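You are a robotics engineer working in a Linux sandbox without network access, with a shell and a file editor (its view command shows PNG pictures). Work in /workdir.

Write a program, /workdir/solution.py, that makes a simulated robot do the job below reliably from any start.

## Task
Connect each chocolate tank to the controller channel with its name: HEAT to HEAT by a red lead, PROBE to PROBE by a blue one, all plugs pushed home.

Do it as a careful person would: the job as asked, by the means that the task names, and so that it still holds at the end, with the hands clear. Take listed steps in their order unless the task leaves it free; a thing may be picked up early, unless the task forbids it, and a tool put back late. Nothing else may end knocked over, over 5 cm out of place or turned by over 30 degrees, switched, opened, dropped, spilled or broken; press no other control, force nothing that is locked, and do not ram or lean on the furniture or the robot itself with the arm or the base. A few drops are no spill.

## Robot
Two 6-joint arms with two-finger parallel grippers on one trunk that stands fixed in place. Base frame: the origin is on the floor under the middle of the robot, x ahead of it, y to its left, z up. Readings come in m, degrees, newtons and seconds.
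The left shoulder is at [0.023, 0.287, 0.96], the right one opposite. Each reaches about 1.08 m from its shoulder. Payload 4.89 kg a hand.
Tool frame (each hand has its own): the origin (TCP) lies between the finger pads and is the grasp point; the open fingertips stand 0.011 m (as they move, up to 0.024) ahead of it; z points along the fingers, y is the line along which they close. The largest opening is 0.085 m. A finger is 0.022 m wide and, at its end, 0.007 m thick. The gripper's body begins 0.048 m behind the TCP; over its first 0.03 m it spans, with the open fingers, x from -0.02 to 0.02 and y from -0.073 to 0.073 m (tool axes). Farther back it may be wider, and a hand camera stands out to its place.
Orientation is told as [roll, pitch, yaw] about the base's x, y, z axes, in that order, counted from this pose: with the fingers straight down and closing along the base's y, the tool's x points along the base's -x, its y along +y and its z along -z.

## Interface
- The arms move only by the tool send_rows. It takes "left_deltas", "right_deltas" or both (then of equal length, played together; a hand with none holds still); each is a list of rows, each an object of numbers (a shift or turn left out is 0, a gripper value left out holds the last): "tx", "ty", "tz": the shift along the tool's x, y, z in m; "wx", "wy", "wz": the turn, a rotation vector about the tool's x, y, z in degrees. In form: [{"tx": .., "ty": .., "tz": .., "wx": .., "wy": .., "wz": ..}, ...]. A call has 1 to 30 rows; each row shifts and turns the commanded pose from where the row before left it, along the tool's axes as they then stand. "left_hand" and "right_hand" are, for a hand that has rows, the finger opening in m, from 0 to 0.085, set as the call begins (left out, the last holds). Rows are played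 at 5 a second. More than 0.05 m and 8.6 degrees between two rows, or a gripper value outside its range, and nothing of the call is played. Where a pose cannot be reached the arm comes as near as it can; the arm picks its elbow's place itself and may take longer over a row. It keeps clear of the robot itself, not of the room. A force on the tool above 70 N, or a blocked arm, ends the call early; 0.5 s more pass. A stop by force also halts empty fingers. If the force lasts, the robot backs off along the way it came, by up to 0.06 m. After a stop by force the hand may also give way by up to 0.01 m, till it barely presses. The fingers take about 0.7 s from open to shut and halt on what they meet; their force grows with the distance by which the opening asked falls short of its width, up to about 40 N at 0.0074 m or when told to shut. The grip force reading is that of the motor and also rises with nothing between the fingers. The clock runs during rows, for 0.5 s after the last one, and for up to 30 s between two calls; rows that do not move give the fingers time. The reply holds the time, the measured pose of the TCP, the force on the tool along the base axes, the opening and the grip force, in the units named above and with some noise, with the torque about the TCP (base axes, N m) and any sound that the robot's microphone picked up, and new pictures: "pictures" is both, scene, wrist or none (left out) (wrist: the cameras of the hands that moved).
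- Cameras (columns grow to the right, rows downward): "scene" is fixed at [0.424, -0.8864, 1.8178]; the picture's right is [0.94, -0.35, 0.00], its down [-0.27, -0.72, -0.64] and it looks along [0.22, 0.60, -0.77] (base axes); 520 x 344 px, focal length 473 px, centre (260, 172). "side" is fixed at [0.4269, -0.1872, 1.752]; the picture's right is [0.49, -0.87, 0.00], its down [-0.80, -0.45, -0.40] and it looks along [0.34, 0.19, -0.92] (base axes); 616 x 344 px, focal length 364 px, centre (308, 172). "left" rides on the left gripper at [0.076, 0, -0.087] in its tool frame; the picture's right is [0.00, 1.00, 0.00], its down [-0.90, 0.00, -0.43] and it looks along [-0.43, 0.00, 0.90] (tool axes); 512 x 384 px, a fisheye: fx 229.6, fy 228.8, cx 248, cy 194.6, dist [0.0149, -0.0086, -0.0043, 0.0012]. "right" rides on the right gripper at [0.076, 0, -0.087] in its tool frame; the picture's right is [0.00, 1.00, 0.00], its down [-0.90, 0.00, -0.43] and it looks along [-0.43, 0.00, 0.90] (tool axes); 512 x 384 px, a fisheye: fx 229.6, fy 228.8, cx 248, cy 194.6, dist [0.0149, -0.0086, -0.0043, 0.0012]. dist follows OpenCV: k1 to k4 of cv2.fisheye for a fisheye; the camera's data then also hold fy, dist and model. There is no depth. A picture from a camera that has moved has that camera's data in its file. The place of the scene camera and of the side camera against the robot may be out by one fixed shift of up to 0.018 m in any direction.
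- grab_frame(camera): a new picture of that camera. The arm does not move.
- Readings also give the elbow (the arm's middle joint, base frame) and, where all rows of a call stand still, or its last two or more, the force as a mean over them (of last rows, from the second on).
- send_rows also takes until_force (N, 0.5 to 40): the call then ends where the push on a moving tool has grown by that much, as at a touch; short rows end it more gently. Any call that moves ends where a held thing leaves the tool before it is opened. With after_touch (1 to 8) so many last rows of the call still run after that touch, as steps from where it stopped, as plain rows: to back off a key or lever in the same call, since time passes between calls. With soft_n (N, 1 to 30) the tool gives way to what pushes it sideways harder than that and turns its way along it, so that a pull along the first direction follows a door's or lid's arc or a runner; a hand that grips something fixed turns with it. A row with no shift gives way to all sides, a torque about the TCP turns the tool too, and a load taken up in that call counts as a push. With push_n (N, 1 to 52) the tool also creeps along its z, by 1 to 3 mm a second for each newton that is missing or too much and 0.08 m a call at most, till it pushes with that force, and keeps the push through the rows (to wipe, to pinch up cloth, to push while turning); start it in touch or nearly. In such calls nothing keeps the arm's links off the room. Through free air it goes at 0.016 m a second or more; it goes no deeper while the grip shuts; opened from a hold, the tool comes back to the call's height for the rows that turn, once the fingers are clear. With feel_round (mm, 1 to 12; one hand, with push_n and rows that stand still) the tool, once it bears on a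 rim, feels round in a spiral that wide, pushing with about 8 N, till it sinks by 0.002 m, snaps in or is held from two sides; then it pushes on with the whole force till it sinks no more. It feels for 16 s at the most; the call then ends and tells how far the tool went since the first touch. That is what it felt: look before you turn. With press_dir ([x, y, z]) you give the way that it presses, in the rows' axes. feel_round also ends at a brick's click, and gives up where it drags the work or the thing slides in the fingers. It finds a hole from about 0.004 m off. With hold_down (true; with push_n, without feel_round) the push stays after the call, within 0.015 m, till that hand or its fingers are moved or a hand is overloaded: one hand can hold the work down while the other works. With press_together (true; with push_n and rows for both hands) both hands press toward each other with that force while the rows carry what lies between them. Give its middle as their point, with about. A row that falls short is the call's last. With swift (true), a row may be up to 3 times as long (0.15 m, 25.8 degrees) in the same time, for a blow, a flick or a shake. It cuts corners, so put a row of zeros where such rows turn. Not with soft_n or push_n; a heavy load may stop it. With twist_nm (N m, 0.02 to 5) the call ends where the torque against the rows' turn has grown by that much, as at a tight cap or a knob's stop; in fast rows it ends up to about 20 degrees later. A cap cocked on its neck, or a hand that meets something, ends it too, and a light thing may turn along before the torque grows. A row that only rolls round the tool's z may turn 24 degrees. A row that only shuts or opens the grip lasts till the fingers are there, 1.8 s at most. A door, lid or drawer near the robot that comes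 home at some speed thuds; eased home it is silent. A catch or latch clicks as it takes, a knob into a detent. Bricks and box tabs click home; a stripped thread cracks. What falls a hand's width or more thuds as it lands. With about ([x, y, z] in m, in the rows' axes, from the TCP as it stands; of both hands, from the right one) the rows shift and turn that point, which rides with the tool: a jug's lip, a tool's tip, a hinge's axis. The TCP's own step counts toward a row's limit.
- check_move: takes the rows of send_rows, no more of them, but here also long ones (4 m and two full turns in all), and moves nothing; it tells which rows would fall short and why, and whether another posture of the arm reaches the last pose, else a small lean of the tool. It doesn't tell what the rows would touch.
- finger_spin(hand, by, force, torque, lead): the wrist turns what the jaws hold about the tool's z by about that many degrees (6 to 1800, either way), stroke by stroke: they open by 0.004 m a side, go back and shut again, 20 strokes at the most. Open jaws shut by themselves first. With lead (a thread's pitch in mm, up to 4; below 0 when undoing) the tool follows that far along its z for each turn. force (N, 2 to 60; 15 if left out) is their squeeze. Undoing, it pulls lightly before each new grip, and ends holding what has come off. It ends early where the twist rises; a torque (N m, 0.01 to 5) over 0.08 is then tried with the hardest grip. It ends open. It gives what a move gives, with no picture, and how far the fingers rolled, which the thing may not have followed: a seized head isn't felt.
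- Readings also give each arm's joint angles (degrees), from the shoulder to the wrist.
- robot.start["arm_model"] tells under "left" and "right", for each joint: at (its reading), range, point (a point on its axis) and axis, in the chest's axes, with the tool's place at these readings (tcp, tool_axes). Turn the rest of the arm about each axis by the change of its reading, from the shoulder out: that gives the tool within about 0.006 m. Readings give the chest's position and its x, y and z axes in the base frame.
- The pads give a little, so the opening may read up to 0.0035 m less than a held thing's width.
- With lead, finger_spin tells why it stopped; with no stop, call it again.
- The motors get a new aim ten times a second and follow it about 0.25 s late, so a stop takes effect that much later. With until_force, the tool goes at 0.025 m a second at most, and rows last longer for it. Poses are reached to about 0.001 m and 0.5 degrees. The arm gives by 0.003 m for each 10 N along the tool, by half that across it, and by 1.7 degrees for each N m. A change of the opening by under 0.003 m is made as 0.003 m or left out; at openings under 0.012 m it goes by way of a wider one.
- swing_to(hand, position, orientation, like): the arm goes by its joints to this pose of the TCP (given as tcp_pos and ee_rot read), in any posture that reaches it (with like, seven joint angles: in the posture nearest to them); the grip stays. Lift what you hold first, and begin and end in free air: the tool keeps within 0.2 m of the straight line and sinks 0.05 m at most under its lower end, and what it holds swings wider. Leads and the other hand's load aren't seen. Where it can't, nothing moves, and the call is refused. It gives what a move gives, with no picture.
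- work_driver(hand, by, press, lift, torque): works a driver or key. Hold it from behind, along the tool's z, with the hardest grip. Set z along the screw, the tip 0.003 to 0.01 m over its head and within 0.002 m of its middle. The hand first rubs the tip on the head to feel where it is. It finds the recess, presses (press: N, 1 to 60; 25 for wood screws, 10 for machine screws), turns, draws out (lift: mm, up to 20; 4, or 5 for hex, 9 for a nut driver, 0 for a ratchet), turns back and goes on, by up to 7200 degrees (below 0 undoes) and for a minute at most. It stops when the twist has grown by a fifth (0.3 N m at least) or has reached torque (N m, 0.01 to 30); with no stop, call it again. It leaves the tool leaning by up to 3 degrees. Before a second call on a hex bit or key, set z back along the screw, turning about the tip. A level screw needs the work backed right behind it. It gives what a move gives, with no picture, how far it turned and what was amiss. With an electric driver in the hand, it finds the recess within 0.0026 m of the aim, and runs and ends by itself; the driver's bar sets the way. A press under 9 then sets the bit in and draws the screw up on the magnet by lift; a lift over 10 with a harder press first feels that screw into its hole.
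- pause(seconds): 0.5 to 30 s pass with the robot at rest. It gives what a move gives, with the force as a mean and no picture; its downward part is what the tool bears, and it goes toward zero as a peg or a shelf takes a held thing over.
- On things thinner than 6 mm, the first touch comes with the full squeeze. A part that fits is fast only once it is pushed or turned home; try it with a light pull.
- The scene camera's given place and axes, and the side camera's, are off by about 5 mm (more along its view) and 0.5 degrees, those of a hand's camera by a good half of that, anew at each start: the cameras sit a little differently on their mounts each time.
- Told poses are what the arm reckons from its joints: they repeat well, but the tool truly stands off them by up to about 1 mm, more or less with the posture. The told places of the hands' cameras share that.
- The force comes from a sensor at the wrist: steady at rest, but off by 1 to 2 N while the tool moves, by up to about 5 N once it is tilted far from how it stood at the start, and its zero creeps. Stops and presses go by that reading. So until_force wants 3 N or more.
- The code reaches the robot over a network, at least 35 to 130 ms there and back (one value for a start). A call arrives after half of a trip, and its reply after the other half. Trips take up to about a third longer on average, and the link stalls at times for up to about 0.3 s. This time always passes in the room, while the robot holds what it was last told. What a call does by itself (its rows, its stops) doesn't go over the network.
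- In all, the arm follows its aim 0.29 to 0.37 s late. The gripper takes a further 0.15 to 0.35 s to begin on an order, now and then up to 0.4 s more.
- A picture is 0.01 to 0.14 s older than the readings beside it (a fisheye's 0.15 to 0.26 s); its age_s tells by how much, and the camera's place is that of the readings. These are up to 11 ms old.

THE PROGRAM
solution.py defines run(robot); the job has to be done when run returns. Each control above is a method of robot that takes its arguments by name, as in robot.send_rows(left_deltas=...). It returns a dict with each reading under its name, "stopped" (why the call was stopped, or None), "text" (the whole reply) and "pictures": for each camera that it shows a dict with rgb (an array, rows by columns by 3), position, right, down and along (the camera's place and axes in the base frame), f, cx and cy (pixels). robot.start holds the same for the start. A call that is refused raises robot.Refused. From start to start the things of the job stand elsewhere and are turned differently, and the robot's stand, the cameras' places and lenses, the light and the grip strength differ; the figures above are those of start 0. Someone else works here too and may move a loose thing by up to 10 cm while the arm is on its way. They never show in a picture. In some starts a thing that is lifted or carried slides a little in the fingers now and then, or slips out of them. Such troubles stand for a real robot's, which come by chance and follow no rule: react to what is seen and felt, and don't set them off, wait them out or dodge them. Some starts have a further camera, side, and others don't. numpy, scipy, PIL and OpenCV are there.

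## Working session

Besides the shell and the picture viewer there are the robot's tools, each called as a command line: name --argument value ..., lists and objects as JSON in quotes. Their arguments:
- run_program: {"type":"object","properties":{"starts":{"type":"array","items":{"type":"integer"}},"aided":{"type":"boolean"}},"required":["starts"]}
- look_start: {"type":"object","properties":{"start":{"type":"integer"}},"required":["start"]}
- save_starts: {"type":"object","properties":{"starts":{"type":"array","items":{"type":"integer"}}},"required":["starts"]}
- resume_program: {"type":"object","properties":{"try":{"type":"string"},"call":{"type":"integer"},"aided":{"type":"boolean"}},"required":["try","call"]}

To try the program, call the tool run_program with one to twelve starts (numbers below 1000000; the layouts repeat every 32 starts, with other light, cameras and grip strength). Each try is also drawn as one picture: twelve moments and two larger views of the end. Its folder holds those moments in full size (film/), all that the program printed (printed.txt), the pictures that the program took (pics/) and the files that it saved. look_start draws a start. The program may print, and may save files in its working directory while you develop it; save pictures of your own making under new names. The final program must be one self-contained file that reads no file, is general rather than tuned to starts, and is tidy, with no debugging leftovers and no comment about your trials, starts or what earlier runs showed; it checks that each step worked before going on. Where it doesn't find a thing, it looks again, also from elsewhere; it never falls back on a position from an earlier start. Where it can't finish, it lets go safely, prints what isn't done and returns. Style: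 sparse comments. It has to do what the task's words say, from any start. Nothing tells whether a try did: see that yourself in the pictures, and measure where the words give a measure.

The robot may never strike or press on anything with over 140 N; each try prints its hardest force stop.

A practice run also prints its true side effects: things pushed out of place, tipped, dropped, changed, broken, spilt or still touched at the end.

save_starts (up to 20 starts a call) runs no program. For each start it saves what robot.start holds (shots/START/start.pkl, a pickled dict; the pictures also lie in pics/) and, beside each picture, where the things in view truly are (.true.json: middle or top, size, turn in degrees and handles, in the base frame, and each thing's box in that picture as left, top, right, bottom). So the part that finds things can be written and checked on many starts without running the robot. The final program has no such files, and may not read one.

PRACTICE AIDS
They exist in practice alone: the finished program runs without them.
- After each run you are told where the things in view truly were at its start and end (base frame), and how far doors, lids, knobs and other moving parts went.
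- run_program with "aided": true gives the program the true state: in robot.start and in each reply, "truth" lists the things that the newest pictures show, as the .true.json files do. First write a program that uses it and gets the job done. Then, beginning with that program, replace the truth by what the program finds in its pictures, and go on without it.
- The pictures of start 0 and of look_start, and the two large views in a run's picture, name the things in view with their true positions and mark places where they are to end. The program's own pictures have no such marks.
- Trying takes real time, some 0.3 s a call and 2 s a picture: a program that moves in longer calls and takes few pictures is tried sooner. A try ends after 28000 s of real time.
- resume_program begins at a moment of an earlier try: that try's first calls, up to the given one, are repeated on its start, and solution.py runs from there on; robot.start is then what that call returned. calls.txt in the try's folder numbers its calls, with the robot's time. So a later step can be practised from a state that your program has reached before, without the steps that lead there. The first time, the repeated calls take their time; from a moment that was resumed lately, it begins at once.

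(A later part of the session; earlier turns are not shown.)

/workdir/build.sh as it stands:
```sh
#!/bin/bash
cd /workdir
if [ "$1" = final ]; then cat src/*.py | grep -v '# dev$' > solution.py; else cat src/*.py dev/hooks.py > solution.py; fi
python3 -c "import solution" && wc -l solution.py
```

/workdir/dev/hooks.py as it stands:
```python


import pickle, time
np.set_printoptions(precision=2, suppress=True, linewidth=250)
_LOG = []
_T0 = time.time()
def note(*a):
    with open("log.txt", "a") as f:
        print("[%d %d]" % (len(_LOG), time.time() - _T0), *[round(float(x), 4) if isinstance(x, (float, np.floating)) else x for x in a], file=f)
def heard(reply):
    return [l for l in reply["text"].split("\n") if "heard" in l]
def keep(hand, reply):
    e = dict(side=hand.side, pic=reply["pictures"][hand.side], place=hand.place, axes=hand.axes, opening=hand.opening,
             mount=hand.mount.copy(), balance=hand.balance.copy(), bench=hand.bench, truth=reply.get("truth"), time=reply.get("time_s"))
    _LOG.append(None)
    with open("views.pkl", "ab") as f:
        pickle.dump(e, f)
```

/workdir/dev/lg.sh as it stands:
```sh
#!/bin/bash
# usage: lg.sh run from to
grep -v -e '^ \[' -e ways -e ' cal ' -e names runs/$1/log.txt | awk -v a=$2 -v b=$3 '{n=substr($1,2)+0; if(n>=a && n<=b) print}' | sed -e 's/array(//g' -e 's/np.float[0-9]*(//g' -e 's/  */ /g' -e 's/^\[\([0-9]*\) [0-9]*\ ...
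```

run_program --starts '[7002,7004,37,6042]'

```text
start 7002: the program ran to its end; ended at 658 s after 311 calls; force stops 0; side effects: none; picture: runs/030_start7002/film.png
truly, at the start (base frame, m): red lead middle [0.657, 0.109, 0.742]; red plug middle [0.753, 0.189, 0.747], turned -82.0 degrees; red plug middle [0.772, 0.06, 0.747], turned -81.0 degrees; blue lead middle [0.723, -0.005, 0.743]; blue plug middle [0.848, 0.04, 0.746], turned -105.0 degrees; blue plug middle [0.814, -0.085, 0.746], turned -105.0 degrees; red lead middle [0.73, -0.26, 0.743]; red plug middle [0.836, -0.194, 0.747], turned -89.0 degrees; red plug middle [0.838, -0.324, 0.747], turned -89.0 degrees; blue lead middle [0.723, -0.405, 0.743]; blue plug middle [0.845, -0.367, 0.746], turned -104.0 degrees; blue plug middle [0.815, -0.494, 0.746], turned -104.0 degrees
truly, at the end (base frame, m): red lead middle [0.795, 0.035, 0.759]; red plug middle [0.891, 0.136, 0.776], turned -84.0 degrees; red plug middle [0.899, -0.057, 0.776], turned -90.0 degrees; blue lead middle [0.797, -0.035, 0.758]; blue plug middle [0.9, 0.067, 0.776], turned -85.0 degrees; blue plug middle [0.9, -0.113, 0.776], turned -90.0 degrees; red lead middle [0.791, -0.263, 0.757]; red plug middle [0.898, -0.177, 0.776], turned -90.0 degrees; red plug middle [0.886, -0.354, 0.776], turned -87.0 degrees; blue lead middle [0.793, -0.328, 0.76]; blue plug middle [0.9, -0.233, 0.776], turned -90.0 degrees; blue plug middle [0.891, -0.424, 0.776], turned -87.0 degrees
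filled [1, 1, 1, 1, 1, 1, 1, 1] failures [0, 0, 0, 0, 0, 0, 0, 0]

start 7004: the program ran to its end; ended at 649 s after 316 calls; force stops 0; side effects: none; picture: runs/030_start7004/film.png
truly, at the start (base frame, m): red lead middle [0.67, -0.002, 0.744]; red plug middle [0.753, 0.091, 0.747], turned -74.0 degrees; red plug middle [0.792, -0.034, 0.747], turned -74.0 degrees; blue lead middle [0.702, -0.037, 0.743]; blue plug middle [0.802, 0.04, 0.746], turned -84.0 degrees; blue plug middle [0.819, -0.088, 0.746], turned -83.0 degrees; red lead middle [0.687, -0.273, 0.743]; red plug middle [0.798, -0.215, 0.747], turned -94.0 degrees; red plug middle [0.79, -0.345, 0.747], turned -94.0 degrees; blue lead middle [0.693, -0.462, 0.743]; blue plug middle [0.813, -0.419, 0.746], turned -101.0 degrees; blue plug middle [0.788, -0.547, 0.746], turned -101.0 degrees
truly, at the end (base frame, m): red lead middle [0.752, 0.035, 0.76]; red plug middle [0.837, 0.144, 0.776], turned -91.0 degrees; red plug middle [0.86, -0.071, 0.776], turned -93.0 degrees; blue lead middle [0.75, -0.03, 0.757]; blue plug middle [0.839, 0.074, 0.776], turned -91.0 degrees; blue plug middle [0.86, -0.127, 0.776], turned -93.0 degrees; red lead middle [0.757, -0.287, 0.757]; red plug middle [0.855, -0.191, 0.776], turned -93.0 degrees; red plug middle [0.855, -0.39, 0.776], turned -92.0 degrees; blue lead middle [0.756, -0.351, 0.759]; blue plug middle [0.855, -0.247, 0.776], turned -93.0 degrees; blue plug middle [0.855, -0.46, 0.776], turned -92.0 degrees
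filled [1, 1, 1, 1, 1, 1, 1, 1] failures [0, 0, 0, 0, 0, 0, 0, 0]

start 37: the program ran to its end; ended at 645 s after 316 calls; force stops 0; side effects: none; picture: runs/030_start37/film.png
truly, at the start (base frame, m): red lead middle [0.701, 0.107, 0.743]; red plug middle [0.806, 0.177, 0.747], turned -88.0 degrees; red plug middle [0.811, 0.047, 0.747], turned -88.0 degrees; blue lead middle [0.673, -0.097, 0.743]; blue plug middle [0.756, 0.0, 0.746], turned -71.0 degrees; blue plug middle [0.798, -0.123, 0.746], turned -71.0 degrees; red lead middle [0.663, -0.19, 0.744]; red plug middle [0.709, -0.073, 0.747], turned -52.0 degrees; red plug middle [0.788, -0.177, 0.747], turned -53.0 degrees; blue lead middle [0.623, -0.407, 0.743]; blue plug middle [0.731, -0.339, 0.746], turned -88.0 degrees; blue plug middle [0.735, -0.469, 0.746], turned -88.0 degrees
truly, at the end (base frame, m): red lead middle [0.751, 0.036, 0.759]; red plug middle [0.848, 0.13, 0.776], turned -87.0 degrees; red plug middle [0.857, -0.056, 0.776], turned -93.0 degrees; blue lead middle [0.751, -0.027, 0.758]; blue plug middle [0.854, 0.061, 0.776], turned -87.0 degrees; blue plug middle [0.856, -0.112, 0.776], turned -93.0 degrees; red lead middle [0.748, -0.267, 0.758]; red plug middle [0.851, -0.176, 0.776], turned -93.0 degrees; red plug middle [0.845, -0.366, 0.776], turned -93.0 degrees; blue lead middle [0.747, -0.329, 0.758]; blue plug middle [0.85, -0.232, 0.776], turned -93.0 degrees; blue plug middle [0.843, -0.436, 0.776], turned -93.0 degrees
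filled [1, 1, 1, 1, 1, 1, 1, 1] failures [0, 0, 0, 0, 0, 0, 0, 0]

start 6042: the program ran to its end; ended at 663 s after 311 calls; force stops 0; side effects: none; picture: runs/030_start6042/film.png
truly, at the start (base frame, m): red lead middle [0.657, 0.108, 0.742]; red plug middle [0.753, 0.189, 0.747], turned -82.0 degrees; red plug middle [0.772, 0.06, 0.747], turned -81.0 degrees; blue lead middle [0.723, -0.006, 0.743]; blue plug middle [0.848, 0.04, 0.746], turned -105.0 degrees; blue plug middle [0.814, -0.085, 0.746], turned -105.0 degrees; red lead middle [0.729, -0.261, 0.743]; red plug middle [0.836, -0.194, 0.747], turned -89.0 degrees; red plug middle [0.837, -0.324, 0.747], turned -89.0 degrees; blue lead middle [0.723, -0.405, 0.743]; blue plug middle [0.845, -0.368, 0.746], turned -104.0 degrees; blue plug middle [0.814, -0.494, 0.746], turned -104.0 degrees
truly, at the end (base frame, m): red lead middle [0.795, 0.035, 0.759]; red plug middle [0.892, 0.136, 0.776], turned -85.0 degrees; red plug middle [0.899, -0.057, 0.776], turned -90.0 degrees; blue lead middle [0.797, -0.035, 0.758]; blue plug middle [0.9, 0.066, 0.776], turned -85.0 degrees; blue plug middle [0.9, -0.113, 0.776], turned -90.0 degrees; red lead middle [0.791, -0.263, 0.757]; red plug middle [0.898, -0.177, 0.776], turned -90.0 degrees; red plug middle [0.886, -0.354, 0.776], turned -88.0 degrees; blue lead middle [0.793, -0.328, 0.76]; blue plug middle [0.9, -0.233, 0.776], turned -90.0 degrees; blue plug middle [0.891, -0.424, 0.776], turned -88.0 degrees
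filled [1, 1, 1, 1, 1, 1, 1, 1] failures [0, 0, 0, 0, 0, 0, 0, 0]
```

```bash
cd /workdir; for s in 7002 7004 37 6042; do echo == $s; dev/lg.sh 030_start$s 64 999 90 | grep -A3 -e 'AGAIN 2' -e 'AGAIN 3' | grep -v -e inspect -e '^--' | head -8; dev/lg.sh 030_start$s 0 999 90 | grep -c -e SHORT -e STOPPED; done; dev/lg.sh 030_start7002 64 999 90 | grep push | awk '{print $3,$4}' | tr '\n' ';'
```

```text
== 7002
[67] AGAIN 21.0 0.883
[67] PRESS -0.000 0.014
[67] push [0.28 0.79 0.19] [-2.5 1.5 3.5] False
[67] AGAIN 33.0 0.874
[67] PRESS 0.000 0.012
[67] push [ 0.53 0.76 -0.4 ] [-0.9 0. 1.4] False
0
== 7004
[67] AGAIN 21.0 0.887
[67] resettle [0.05 1.31 0.01] 0.786
[67] PRESS 0.000 0.012
[67] push [-0.73 -1.1 0.11] [-5.1 -1.4 1.5] False
0
== 37
[67] AGAIN 21.0 0.873
[67] resettle [-0.05 1.55 0.51] 0.328
[67] PRESS 0.000 0.012
[67] push [ 0.26 -1.11 -0.69] [-3. -0.5 2.2] False
0
== 6042
[67] AGAIN 21.0 0.882
[67] PRESS 0.000 0.015
[67] push [0.46 0.81 0.24] [-0.3 1.7 2.8] False
[67] AGAIN 33.0 0.873
[67] PRESS -0.000 0.012
[67] push [ 0.76 0.43 -0.55] [-1.8 3.8 2. ] False
0
[-1.68 0.36;[ 1.02;[1.09 0.79;[0.28 0.79;[ 0.53;[0.93 0.21;[ 0.47;[-0.51 -0.09;[ 0.71;
```

```bash
cd /workdir && ./build.sh final && awk 'length>120{print FILENAME": "FNR": "length}' solution.py; grep -c -e 'note(' -e 'keep(' -e '# dev' -e 'open(' -e pickle -e truth -e _forced solution.py; cp solution.py tmp/final_v2.py; md5sum solution.py; sed -n '/    def press_home/,$p' solution.py
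```

```text
1087 solution.py
0
964a1e371c7cd6df6787659765186c90  solution.py
    def press_home(self, hand, seated, gap, lean=LEAN):
        """Grips a plug that sags halfway in its socket, levels it and pushes; whether it is then home."""
        def pose(sag):
            axes = tool_axes(seated.yaw, lean + sag)
            return seated.nose - (gap + GRIP_BACK) * heading(seated.yaw, sag) - FULL_HOLD * axes[:, 2], axes

        for _ in range(4):
            if not hand.move(*pose(SAG if gap > SEATED_GAP else 0), step=0.005, until_force=4):
                return False
            hand.jaws(0.0)
            gripped = holds_plug(hand, seated.colour)
            if gripped:
                hand.move(*pose(0))
                gap = self.push(hand, seated, gap)
            hand.jaws(loose_fit(seated.colour))
            if not gripped or gap < SEATED_GAP:
                return gripped
        return False

    def press_again(self, hand, seated, gap):
        """Comes down on a plug in its socket and presses it home; a far one is reached by leaning more."""
        lean = next((lean for lean in PRESS_LEANS if extension(hand, seated, lean) < EASY_REACH), PRESS_LEANS[-1])
        axes = tool_axes(seated.yaw, lean)
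        over = seated.back(gap + GRIP_BACK) - FULL_HOLD * axes[:, 2] + HOVER * UP
        if not hand.settle(over, axes, step=0.015, opening=loose_fit(seated.colour)):
            return False
        home = self.press_home(hand, seated, gap, lean)
        hand.move(over, axes, step=0.015)
        return home

    def insert(self, hand, grip, socket):
        """Puts the held plug in its socket, or else back on the bench."""
        lined_up = self.line_up(hand, grip, socket)
        if lined_up is not None:
            seated, home, axes = lined_up
            ahead, left, _ = frame(socket.yaw).T
            pin = PIN_LENGTH[socket.colour]
            before = home - (pin + STAND_OFF) * ahead
            hand.move(before + CARRY * UP, axes, step=0.015)
            for aside, up in SEARCH_MM:
                if not hand.settle(before + (aside * left + up * UP) / 1000, axes, step=0.008):
                    break
                gap = self.push(hand, seated, pin + STAND_OFF)
                if gap < 0.65 * pin:
                    hand.jaws(loose_fit(socket.colour))
                    socket.filled, socket.home = True, gap <= 0 or self.press_home(hand, seated, gap)
                    return
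            hand.move(before, axes, step=0.005)
        hand.gently([(self.in_lane(hand.aim, 0.02), hand.aim_axes)], 6)
        self.let_go(hand)

    def check_panel(self, hand, first):
        """Looks at two sockets from close by, presses the plugs that may not be home and notes what isn't there."""
        place, axes = first.facing()
        hand.move(place + HOVER * UP, axes)
        unsure = [first, first.neighbour]
        for aside, allowed in ((0.0, 0.6 * SEATED_GAP), (0.015, SEATED_GAP), (-0.015, SEATED_GAP)):
            hand.move(place + aside * frame(first.yaw)[:, 1], axes, step=0.02, opening=WIDE, rest=3)
            view = hand.look()
            gaps = {socket: socket.gap(view) for socket in unsure}
            unsure = [socket for socket, gap in gaps.items() if gap is None or gap > allowed or not socket.home]
            for socket in unsure:
                socket.filled = gaps[socket] is not None
                socket.home = socket.filled and self.press_again(hand, socket.plug(hand.bench), gaps[socket])
            if not unsure:
                break
        hand.rise()

    def inspect(self):
        for (hand, own), idle in zip(self.sides, self.hands[::-1]):
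            idle.park()
            for first in own[::2]:
                self.check_panel(hand, first)
            hand.park()

    def connect_one(self, orders):
        """Works on the most promising plug; whether it is now in its socket."""
        plug, socket, far_end = min(orders, key=lambda order: self.trouble(order, orders))
        hand = self.work_with(plug, socket.plug(BENCH_GUESS))
        stuck = socket.tried is not None and np.linalg.norm(socket.tried - plug.middle) < 0.012
        if stuck or self.free_yaw(plug.middle, plug.yaw) is None:
            self.pull_clear(hand, plug, far_end)
            socket.tried = None
        else:
            grip = self.take(hand, plug)
            socket.tried = plug.middle if grip is None else None
            if grip is not None:
                self.insert(hand, grip, socket)
        if not socket.filled:
            socket.failures += 1
            # A lead may have been tugged, so every plug gets another press in the end.
            for other in self.sockets:
                other.home = False
        hand.move(hand.aim + 0.03 * UP, step=0.015)
        hand.rise()
        return socket.filled

    def connect(self):
        shifts = itertools.cycle(OVERVIEW_SHIFTS)
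        shift, fruitless = next(shifts), 0
        for _ in range(50):
            if all(s.filled for s in self.sockets):
                self.inspect()
                if all(s.home for s in self.sockets):
                    return
            views = self.overviews(shift)
            plugs = self.find_plugs(views)
            orders = [self.assign(colour, plugs, views) for colour in COLOURS]
            known = [order for found in orders if found for order in found]
            if known and (None not in orders or fruitless > 1) and self.connect_one(known):
                fruitless = 0
                continue
            shift, fruitless = next(shifts), fruitless + 1
            if None in orders and fruitless % 4 == 2:
                self.inspect()
            if fruitless > 14:
                break
        self.inspect()


def run(robot):
    hands = [Hand(robot, "left"), Hand(robot, "right")]
    for hand in hands:
        hand.park()
    sockets = next(filter(None, (survey(hands, scale) for scale in (1.0, 0.9, 1.12))), None)
    if sockets is None:
        print("Not done: the sockets and their names could not be made out, so no lead is connected.")
        return
    Job(hands, sockets).connect()
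    for number, socket in enumerate(sockets, 1):
        if not socket.home:
            state = "has a plug that may not be home" if socket.filled else "is empty"
            print(f"Not done: socket {number} from the left ({socket.colour}) {state}.")
```

run_program --starts '[7013,7014,7015,7016,7017,7018,7019,7020,7021,7022,7023,7024]'

```text
start 7013: the program ran to its end; ended at 537 s after 259 calls; force stops 0; side effects: none; picture: runs/031_start7013/film.png
truly, at the start (base frame, m): red lead middle [0.701, 0.107, 0.743]; red plug middle [0.806, 0.177, 0.747], turned -88.0 degrees; red plug middle [0.811, 0.047, 0.747], turned -88.0 degrees; blue lead middle [0.673, -0.097, 0.743]; blue plug middle [0.756, 0.0, 0.746], turned -71.0 degrees; blue plug middle [0.798, -0.123, 0.746], turned -71.0 degrees; red lead middle [0.663, -0.19, 0.744]; red plug middle [0.709, -0.073, 0.747], turned -52.0 degrees; red plug middle [0.788, -0.177, 0.747], turned -53.0 degrees; blue lead middle [0.623, -0.407, 0.743]; blue plug middle [0.731, -0.339, 0.746], turned -88.0 degrees; blue plug middle [0.735, -0.469, 0.746], turned -88.0 degrees
truly, at the end (base frame, m): red lead middle [0.751, 0.036, 0.759]; red plug middle [0.848, 0.13, 0.776], turned -86.0 degrees; red plug middle [0.857, -0.056, 0.776], turned -93.0 degrees; blue lead middle [0.751, -0.028, 0.758]; blue plug middle [0.854, 0.06, 0.776], turned -86.0 degrees; blue plug middle [0.856, -0.112, 0.776], turned -93.0 degrees; red lead middle [0.748, -0.267, 0.758]; red plug middle [0.851, -0.176, 0.776], turned -93.0 degrees; red plug middle [0.845, -0.366, 0.775], turned -93.0 degrees; blue lead middle [0.747, -0.329, 0.758]; blue plug middle [0.85, -0.232, 0.776], turned -93.0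 degrees; blue plug middle [0.843, -0.436, 0.776], turned -93.0 degrees

start 7014: the program ran to its end; ended at 552 s after 253 calls; force stops 0; side effects: none; picture: runs/031_start7014/film.png
truly, at the start (base frame, m): red lead middle [0.688, 0.292, 0.743]; red plug middle [0.812, 0.314, 0.747], turned -111.0 degrees; red plug middle [0.765, 0.193, 0.747], turned -111.0 degrees; blue lead middle [0.684, -0.096, 0.744]; blue plug middle [0.759, 0.015, 0.746], turned -64.0 degrees; blue plug middle [0.804, -0.111, 0.746], turned -61.0 degrees; red lead middle [0.674, -0.113, 0.743]; red plug middle [0.789, -0.067, 0.747], turned -100.0 degrees; red plug middle [0.77, -0.196, 0.747], turned -100.0 degrees; blue lead middle [0.66, -0.296, 0.743]; blue plug middle [0.788, -0.297, 0.746], turned -121.0 degrees; blue plug middle [0.72, -0.408, 0.746], turned -121.0 degrees
truly, at the end (base frame, m): red lead middle [0.763, 0.145, 0.756]; red plug middle [0.852, 0.248, 0.776], turned -96.0 degrees; red plug middle [0.864, 0.038, 0.776], turned -90.0 degrees; blue lead middle [0.757, 0.079, 0.757]; blue plug middle [0.847, 0.179, 0.776], turned -96.0 degrees; blue plug middle [0.867, -0.018, 0.776], turned -90.0 degrees; red lead middle [0.762, -0.18, 0.756]; red plug middle [0.864, -0.082, 0.776], turned -90.0 degrees; red plug middle [0.855, -0.281, 0.776], turned -85.0 degrees; blue lead middle [0.766, -0.248, 0.76]; blue plug middle [0.866, -0.139, 0.776], turned -90.0 degrees; blue plug middle [0.863, -0.351, 0.776], turned -86.0 degrees

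start 7015: the program ran to its end; ended at 695 s after 343 calls; force stops 0; side effects: none; picture: runs/031_start7015/film.png
truly, at the start (base frame, m): red lead middle [0.699, 0.302, 0.743]; red plug middle [0.81, 0.36, 0.747], turned -93.0 degrees; red plug middle [0.802, 0.23, 0.747], turned -93.0 degrees; blue lead middle [0.673, 0.055, 0.743]; blue plug middle [0.783, 0.12, 0.746], turned -90.0 degrees; blue plug middle [0.783, -0.01, 0.746], turned -90.0 degrees; red lead middle [0.664, -0.076, 0.743]; red plug middle [0.788, -0.058, 0.747], turned -113.0 degrees; red plug middle [0.738, -0.178, 0.747], turned -113.0 degrees; blue lead middle [0.685, -0.348, 0.743]; blue plug middle [0.81, -0.32, 0.746], turned -108.0 degrees; blue plug middle [0.77, -0.444, 0.746], turned -108.0 degrees
truly, at the end (base frame, m): red lead middle [0.759, 0.152, 0.758]; red plug middle [0.864, 0.25, 0.776], turned -90.0 degrees; red plug middle [0.849, 0.044, 0.776], turned -93.0 degrees; blue lead middle [0.756, 0.087, 0.757]; blue plug middle [0.867, 0.18, 0.776], turned -90.0 degrees; blue plug middle [0.849, -0.012, 0.776], turned -93.0 degrees; red lead middle [0.742, -0.16, 0.757]; red plug middle [0.844, -0.076, 0.776], turned -92.0 degrees; red plug middle [0.844, -0.249, 0.776], turned -92.0 degrees; blue lead middle [0.743, -0.232, 0.762]; blue plug middle [0.843, -0.132, 0.776], turned -92.0 degrees; blue plug middle [0.844, -0.319, 0.776], turned -92.0 degrees

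start 7016: the program ran to its end; ended at 683 s after 334 calls; force stops 0; side effects: none; picture: runs/031_start7016/film.png
truly, at the start (base frame, m): red lead middle [0.616, 0.24, 0.743]; red plug middle [0.715, 0.318, 0.747], turned -83.0 degrees; red plug middle [0.731, 0.189, 0.748], turned -83.0 degrees; blue lead middle [0.704, 0.139, 0.743]; blue plug middle [0.812, 0.206, 0.746], turned -89.0 degrees; blue plug middle [0.814, 0.076, 0.746], turned -89.0 degrees; red lead middle [0.694, -0.093, 0.743]; red plug middle [0.796, -0.021, 0.747], turned -86.0 degrees; red plug middle [0.806, -0.15, 0.747], turned -86.0 degrees; blue lead middle [0.696, -0.301, 0.743]; blue plug middle [0.822, -0.283, 0.746], turned -113.0 degrees; blue plug middle [0.771, -0.403, 0.746], turned -113.0 degrees
truly, at the end (base frame, m): red lead middle [0.755, 0.195, 0.757]; red plug middle [0.86, 0.291, 0.775], turned -89.0 degrees; red plug middle [0.849, 0.097, 0.776], turned -88.0 degrees; blue lead middle [0.756, 0.131, 0.757]; blue plug middle [0.863, 0.221, 0.776], turned -89.0 degrees; blue plug middle [0.853, 0.041, 0.776], turned -88.0 degrees; red lead middle [0.762, -0.129, 0.757]; red plug middle [0.854, -0.023, 0.776], turned -88.0 degrees; red plug middle [0.864, -0.23, 0.776], turned -90.0 degrees; blue lead middle [0.765, -0.192, 0.76]; blue plug middle [0.858, -0.079, 0.776], turned -88.0 degrees; blue plug middle [0.866, -0.3, 0.776], turned -90.0 degrees

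start 7017: the program ran to its end; ended at 549 s after 251 calls; force stops 0; side effects: none; picture: runs/031_start7017/film.png
truly, at the start (base frame, m): red lead middle [0.708, 0.121, 0.743]; red plug middle [0.799, 0.207, 0.747], turned -78.0 degrees; red plug middle [0.826, 0.08, 0.747], turned -78.0 degrees; blue lead middle [0.699, -0.078, 0.743]; blue plug middle [0.789, 0.012, 0.746], turned -76.0 degrees; blue plug middle [0.821, -0.114, 0.746], turned -76.0 degrees; red lead middle [0.672, -0.169, 0.744]; red plug middle [0.734, -0.06, 0.747], turned -61.0 degrees; red plug middle [0.797, -0.174, 0.747], turned -61.0 degrees; blue lead middle [0.683, -0.364, 0.743]; blue plug middle [0.797, -0.309, 0.746], turned -95.0 degrees; blue plug middle [0.786, -0.439, 0.746], turned -95.0 degrees
truly, at the end (base frame, m): red lead middle [0.764, 0.14, 0.757]; red plug middle [0.858, 0.239, 0.776], turned -91.0 degrees; red plug middle [0.864, 0.038, 0.776], turned -90.0 degrees; blue lead middle [0.761, 0.071, 0.757]; blue plug middle [0.859, 0.169, 0.776], turned -91.0 degrees; blue plug middle [0.866, -0.018, 0.776], turned -90.0 degrees; red lead middle [0.756, -0.171, 0.757]; red plug middle [0.864, -0.082, 0.776], turned -90.0 degrees; red plug middle [0.848, -0.271, 0.776], turned -95.0 degrees; blue lead middle [0.755, -0.233, 0.76]; blue plug middle [0.866, -0.138, 0.776], turned -90.0 degrees; blue plug middle [0.844, -0.341, 0.776], turned -95.0 degrees

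start 7018: the program ran to its end; ended at 510 s after 253 calls; force stops 0; side effects: none; picture: runs/031_start7018/film.png
truly, at the start (base frame, m): red lead middle [0.681, 0.285, 0.743]; red plug middle [0.806, 0.275, 0.747], turned -126.0 degrees; red plug middle [0.729, 0.17, 0.747], turned -126.0 degrees; blue lead middle [0.674, 0.195, 0.744]; blue plug middle [0.801, 0.206, 0.746], turned -116.0 degrees; blue plug middle [0.745, 0.089, 0.746], turned -115.0 degrees; red lead middle [0.661, -0.074, 0.743]; red plug middle [0.747, 0.018, 0.747], turned -75.0 degrees; red plug middle [0.782, -0.108, 0.747], turned -74.0 degrees; blue lead middle [0.62, -0.248, 0.743]; blue plug middle [0.714, -0.162, 0.746], turned -78.0 degrees; blue plug middle [0.741, -0.289, 0.746], turned -78.0 degrees
truly, at the end (base frame, m): red lead middle [0.757, 0.245, 0.757]; red plug middle [0.856, 0.342, 0.776], turned -89.0 degrees; red plug middle [0.855, 0.146, 0.776], turned -91.0 degrees; blue lead middle [0.755, 0.182, 0.759]; blue plug middle [0.86, 0.272, 0.776], turned -89.0 degrees; blue plug middle [0.856, 0.09, 0.776], turned -91.0 degrees; red lead middle [0.753, -0.069, 0.757]; red plug middle [0.852, 0.026, 0.776], turned -91.0 degrees; red plug middle [0.851, -0.169, 0.776], turned -92.0 degrees; blue lead middle [0.753, -0.132, 0.76]; blue plug middle [0.853, -0.03, 0.776], turned -91.0 degrees; blue plug middle [0.852, -0.24, 0.776], turned -92.0 degrees

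start 7019: the program ran to its end; ended at 690 s after 333 calls; force stops 0; side effects: none; picture: runs/031_start7019/film.png
truly, at the start (base frame, m): red lead middle [0.691, 0.262, 0.743]; red plug middle [0.793, 0.335, 0.747], turned -86.0 degrees; red plug middle [0.803, 0.205, 0.747], turned -86.0 degrees; blue lead middle [0.636, -0.034, 0.743]; blue plug middle [0.758, 0.0, 0.746], turned -105.0 degrees; blue plug middle [0.725, -0.125, 0.746], turned -105.0 degrees; red lead middle [0.664, -0.108, 0.744]; red plug middle [0.777, -0.055, 0.747], turned -96.0 degrees; red plug middle [0.764, -0.184, 0.747], turned -96.0 degrees; blue lead middle [0.665, -0.313, 0.743]; blue plug middle [0.784, -0.269, 0.746], turned -100.0 degrees; blue plug middle [0.761, -0.397, 0.746], turned -100.0 degrees
truly, at the end (base frame, m): red lead middle [0.758, 0.132, 0.757]; red plug middle [0.851, 0.228, 0.776], turned -91.0 degrees; red plug middle [0.863, 0.034, 0.776], turned -94.0 degrees; blue lead middle [0.753, 0.069, 0.758]; blue plug middle [0.852, 0.158, 0.776], turned -91.0 degrees; blue plug middle [0.861, -0.022, 0.776], turned -94.0 degrees; red lead middle [0.764, -0.143, 0.762]; red plug middle [0.855, -0.085, 0.776], turned -94.0 degrees; red plug middle [0.846, -0.27, 0.776], turned -92.0 degrees; blue lead middle [0.748, -0.236, 0.762]; blue plug middle [0.853, -0.141, 0.776], turned -94.0 degrees; blue plug middle [0.846, -0.34, 0.776], turned -92.0 degrees

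start 7020: the program ran to its end; ended at 545 s after 255 calls; force stops 0; side effects: none; picture: runs/031_start7020/film.png
truly, at the start (base frame, m): red lead middle [0.691, 0.34, 0.743]; red plug middle [0.814, 0.363, 0.747], turned -111.0 degrees; red plug middle [0.768, 0.241, 0.747], turned -111.0 degrees; blue lead middle [0.7, -0.054, 0.743]; blue plug middle [0.809, 0.011, 0.746], turned -90.0 degrees; blue plug middle [0.81, -0.119, 0.746], turned -90.0 degrees; red lead middle [0.68, -0.125, 0.744]; red plug middle [0.791, -0.076, 0.747], turned -100.0 degrees; red plug middle [0.782, -0.207, 0.747], turned -98.0 degrees; blue lead middle [0.661, -0.357, 0.743]; blue plug middle [0.741, -0.257, 0.746], turned -69.0 degrees; blue plug middle [0.787, -0.379, 0.746], turned -69.0 degrees
truly, at the end (base frame, m): red lead middle [0.756, 0.145, 0.761]; red plug middle [0.85, 0.257, 0.776], turned -81.0 degrees; red plug middle [0.859, 0.04, 0.776], turned -96.0 degrees; blue lead middle [0.777, 0.052, 0.758]; blue plug middle [0.862, 0.188, 0.776], turned -81.0 degrees; blue plug middle [0.855, -0.016, 0.776], turned -95.0 degrees; red lead middle [0.771, -0.153, 0.76]; red plug middle [0.847, -0.079, 0.776], turned -96.0 degrees; red plug middle [0.864, -0.28, 0.776], turned -90.0 degrees; blue lead middle [0.758, -0.243, 0.758]; blue plug middle [0.843, -0.135, 0.776], turned -95.0 degrees; blue plug middle [0.866, -0.35, 0.776], turned -90.0 degrees

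start 7021: the program ran to its end; ended at 698 s after 338 calls; force stops 0; side effects: none; picture: runs/031_start7021/film.png
truly, at the start (base frame, m): red lead middle [0.675, 0.352, 0.743]; red plug middle [0.792, 0.396, 0.747], turned -100.0 degrees; red plug middle [0.768, 0.269, 0.747], turned -100.0 degrees; blue lead middle [0.698, -0.019, 0.743]; blue plug middle [0.765, 0.09, 0.746], turned -62.0 degrees; blue plug middle [0.825, -0.025, 0.746], turned -62.0 degrees; red lead middle [0.706, -0.024, 0.744]; red plug middle [0.806, 0.048, 0.747], turned -89.0 degrees; red plug middle [0.82, -0.085, 0.747], turned -85.0 degrees; blue lead middle [0.632, -0.245, 0.743]; blue plug middle [0.745, -0.188, 0.746], turned -94.0 degrees; blue plug middle [0.736, -0.318, 0.746], turned -94.0 degrees
truly, at the end (base frame, m): red lead middle [0.748, 0.22, 0.757]; red plug middle [0.843, 0.322, 0.776], turned -81.0 degrees; red plug middle [0.854, 0.134, 0.776], turned -89.0 degrees; blue lead middle [0.753, 0.16, 0.759]; blue plug middle [0.856, 0.254, 0.776], turned -81.0 degrees; blue plug middle [0.858, 0.078, 0.776], turned -89.0 degrees; red lead middle [0.757, -0.076, 0.755]; red plug middle [0.856, 0.014, 0.776], turned -89.0 degrees; red plug middle [0.852, -0.182, 0.776], turned -91.0 degrees; blue lead middle [0.757, -0.147, 0.759]; blue plug middle [0.86, -0.042, 0.776], turned -89.0 degrees; blue plug middle [0.853, -0.252, 0.776], turned -91.0 degrees

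start 7022: the program ran to its end; ended at 519 s after 249 calls; force stops 0; side effects: none; picture: runs/031_start7022/film.png
truly, at the start (base frame, m): red lead middle [0.64, 0.187, 0.743]; red plug middle [0.71, 0.292, 0.747], turned -65.0 degrees; red plug middle [0.765, 0.174, 0.747], turned -65.0 degrees; blue lead middle [0.658, 0.032, 0.743]; blue plug middle [0.746, 0.124, 0.746], turned -74.0 degrees; blue plug middle [0.782, -0.001, 0.746], turned -74.0 degrees; red lead middle [0.696, -0.178, 0.743]; red plug middle [0.807, -0.121, 0.747], turned -94.0 degrees; red plug middle [0.798, -0.25, 0.747], turned -94.0 degrees; blue lead middle [0.722, -0.399, 0.743]; blue plug middle [0.816, -0.313, 0.746], turned -78.0 degrees; blue plug middle [0.843, -0.44, 0.746], turned -78.0 degrees
truly, at the end (base frame, m): red lead middle [0.746, 0.129, 0.759]; red plug middle [0.848, 0.218, 0.776], turned -84.0 degrees; red plug middle [0.849, 0.047, 0.776], turned -92.0 degrees; blue lead middle [0.748, 0.069, 0.758]; blue plug middle [0.858, 0.148, 0.776], turned -84.0 degrees; blue plug middle [0.849, -0.009, 0.776], turned -92.0 degrees; red lead middle [0.758, -0.179, 0.757]; red plug middle [0.845, -0.073, 0.776], turned -92.0 degrees; red plug middle [0.864, -0.28, 0.776], turned -90.0 degrees; blue lead middle [0.759, -0.241, 0.758]; blue plug middle [0.845, -0.129, 0.776], turned -92.0 degrees; blue plug middle [0.866, -0.35, 0.776], turned -90.0 degrees

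start 7023: the program ran to its end; ended at 495 s after 247 calls; force stops 0; side effects: none; picture: runs/031_start7023/film.png
truly, at the start (base frame, m): red lead middle [0.617, 0.17, 0.743]; red plug middle [0.728, 0.228, 0.747], turned -94.0 degrees; red plug middle [0.72, 0.098, 0.747], turned -94.0 degrees; blue lead middle [0.674, 0.031, 0.743]; blue plug middle [0.794, 0.071, 0.746], turned -102.0 degrees; blue plug middle [0.767, -0.056, 0.746], turned -102.0 degrees; red lead middle [0.671, -0.146, 0.743]; red plug middle [0.793, -0.115, 0.747], turned -107.0 degrees; red plug middle [0.755, -0.239, 0.747], turned -107.0 degrees; blue lead middle [0.672, -0.195, 0.744]; blue plug middle [0.794, -0.161, 0.746], turned -105.0 degrees; blue plug middle [0.76, -0.287, 0.746], turned -105.0 degrees
truly, at the end (base frame, m): red lead middle [0.747, 0.145, 0.757]; red plug middle [0.845, 0.248, 0.776], turned -85.0 degrees; red plug middle [0.844, 0.042, 0.776], turned -92.0 degrees; blue lead middle [0.746, 0.082, 0.759]; blue plug middle [0.853, 0.179, 0.776], turned -85.0 degrees; blue plug middle [0.845, -0.014, 0.776], turned -92.0 degrees; red lead middle [0.74, -0.174, 0.757]; red plug middle [0.841, -0.078, 0.776], turned -91.0 degrees; red plug middle [0.837, -0.277, 0.776], turned -92.0 degrees; blue lead middle [0.74, -0.239, 0.759]; blue plug middle [0.841, -0.134, 0.776], turned -92.0 degrees; blue plug middle [0.837, -0.347, 0.776], turned -92.0 degrees

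start 7024: the program ran to its end; ended at 827 s after 390 calls; force stops 0; side effects: none; picture: runs/031_start7024/film.png
truly, at the start (base frame, m): red lead middle [0.672, 0.227, 0.743]; red plug middle [0.785, 0.282, 0.747], turned -96.0 degrees; red plug middle [0.773, 0.152, 0.747], turned -96.0 degrees; blue lead middle [0.651, 0.054, 0.744]; blue plug middle [0.775, 0.082, 0.746], turned -108.0 degrees; blue plug middle [0.736, -0.042, 0.746], turned -108.0 degrees; red lead middle [0.676, 0.006, 0.743]; red plug middle [0.798, 0.029, 0.747], turned -110.0 degrees; red plug middle [0.753, -0.093, 0.747], turned -110.0 degrees; blue lead middle [0.697, -0.308, 0.743]; blue plug middle [0.807, -0.244, 0.746], turned -91.0 degrees; blue plug middle [0.806, -0.374, 0.746], turned -91.0 degrees
truly, at the end (base frame, m): red lead middle [0.761, 0.254, 0.757]; red plug middle [0.861, 0.357, 0.776], turned -90.0 degrees; red plug middle [0.854, 0.147, 0.776], turned -91.0 degrees; blue lead middle [0.757, 0.189, 0.763]; blue plug middle [0.863, 0.287, 0.776], turned -90.0 degrees; blue plug middle [0.855, 0.091, 0.776], turned -91.0 degrees; red lead middle [0.751, -0.071, 0.757]; red plug middle [0.852, 0.027, 0.776], turned -91.0 degrees; red plug middle [0.847, -0.173, 0.776], turned -88.0 degrees; blue lead middle [0.762, -0.147, 0.757]; blue plug middle [0.853, -0.029, 0.776], turned -91.0 degrees; blue plug middle [0.851, -0.243, 0.776], turned -88.0 degrees
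```

```bash
cd /workdir && md5sum solution.py tmp/final_v2.py && ls -d runs/031* && ls runs/031_start7015 runs/031_start7015/pics | head -150 && cat runs/031_start7015/printed.txt
```

```text
964a1e371c7cd6df6787659765186c90  solution.py
964a1e371c7cd6df6787659765186c90  tmp/final_v2.py
runs/031_start7013
runs/031_start7014
runs/031_start7015
runs/031_start7016
runs/031_start7017
runs/031_start7018
runs/031_start7019
runs/031_start7020
runs/031_start7021
runs/031_start7022
runs/031_start7023
runs/031_start7024
runs/031_start7015:
calls.txt
film
film.png
pics
printed.txt
solution.py

runs/031_start7015/pics:
000_left.json
000_left.png
000_right.json
000_right.png
000_scene.json
000_scene.png
000_side.json
000_side.png
005_left.json
005_left.png
009_right.json
009_right.png
013_left.json
013_left.png
015_left.json
015_left.png
017_left.json
017_left.png
020_left.json
020_left.png
022_left.json
022_left.png
025_left.json
025_left.png
027_left.json
027_left.png
032_right.json
032_right.png
035_right.json
035_right.png
037_right.json
037_right.png
040_right.json
040_right.png
042_right.json
042_right.png
045_right.json
045_right.png
047_right.json
047_right.png
052_left.json
052_left.png
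055_right.json
055_right.png
059_left.json
059_left.png
066_left.json
066_left.png
069_left.json
069_left.png
075_left.json
075_left.png
085_left.json
085_left.png
087_right.json
087_right.png
091_left.json
091_left.png
098_left.json
098_left.png
100_left.json
100_left.png
104_left.json
104_left.png
113_left.json
113_left.png
116_right.json
116_right.png
120_right.json
120_right.png
127_right.json
127_right.png
129_right.json
129_right.png
133_right.json
133_right.png
142_right.json
142_right.png
144_left.json
144_left.png
148_right.json
148_right.png
154_right.json
154_right.png
157_right.json
157_right.png
159_right.json
159_right.png
168_right.json
168_right.png
170_left.json
170_left.png
174_right.json
174_right.png
180_right.json
180_right.png
182_right.json
182_right.png
186_right.json
186_right.png
194_right.json
194_right.png
197_left.json
197_left.png
200_right.json
200_right.png
207_right.json
207_right.png
209_right.json
209_right.png
211_right.json
211_right.png
220_right.json
220_right.png
222_left.json
222_left.png
226_left.json
226_left.png
232_left.json
232_left.png
234_left.json
234_left.png
238_left.json
238_left.png
246_left.json
246_left.png
248_right.json
248_right.png
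252_right.json
252_right.png
260_right.json
260_right.png
266_right.json
266_right.png
268_left.json
268_left.png
271_right.json
271_right.png
284_right.json
284_right.png
286_left.json
```

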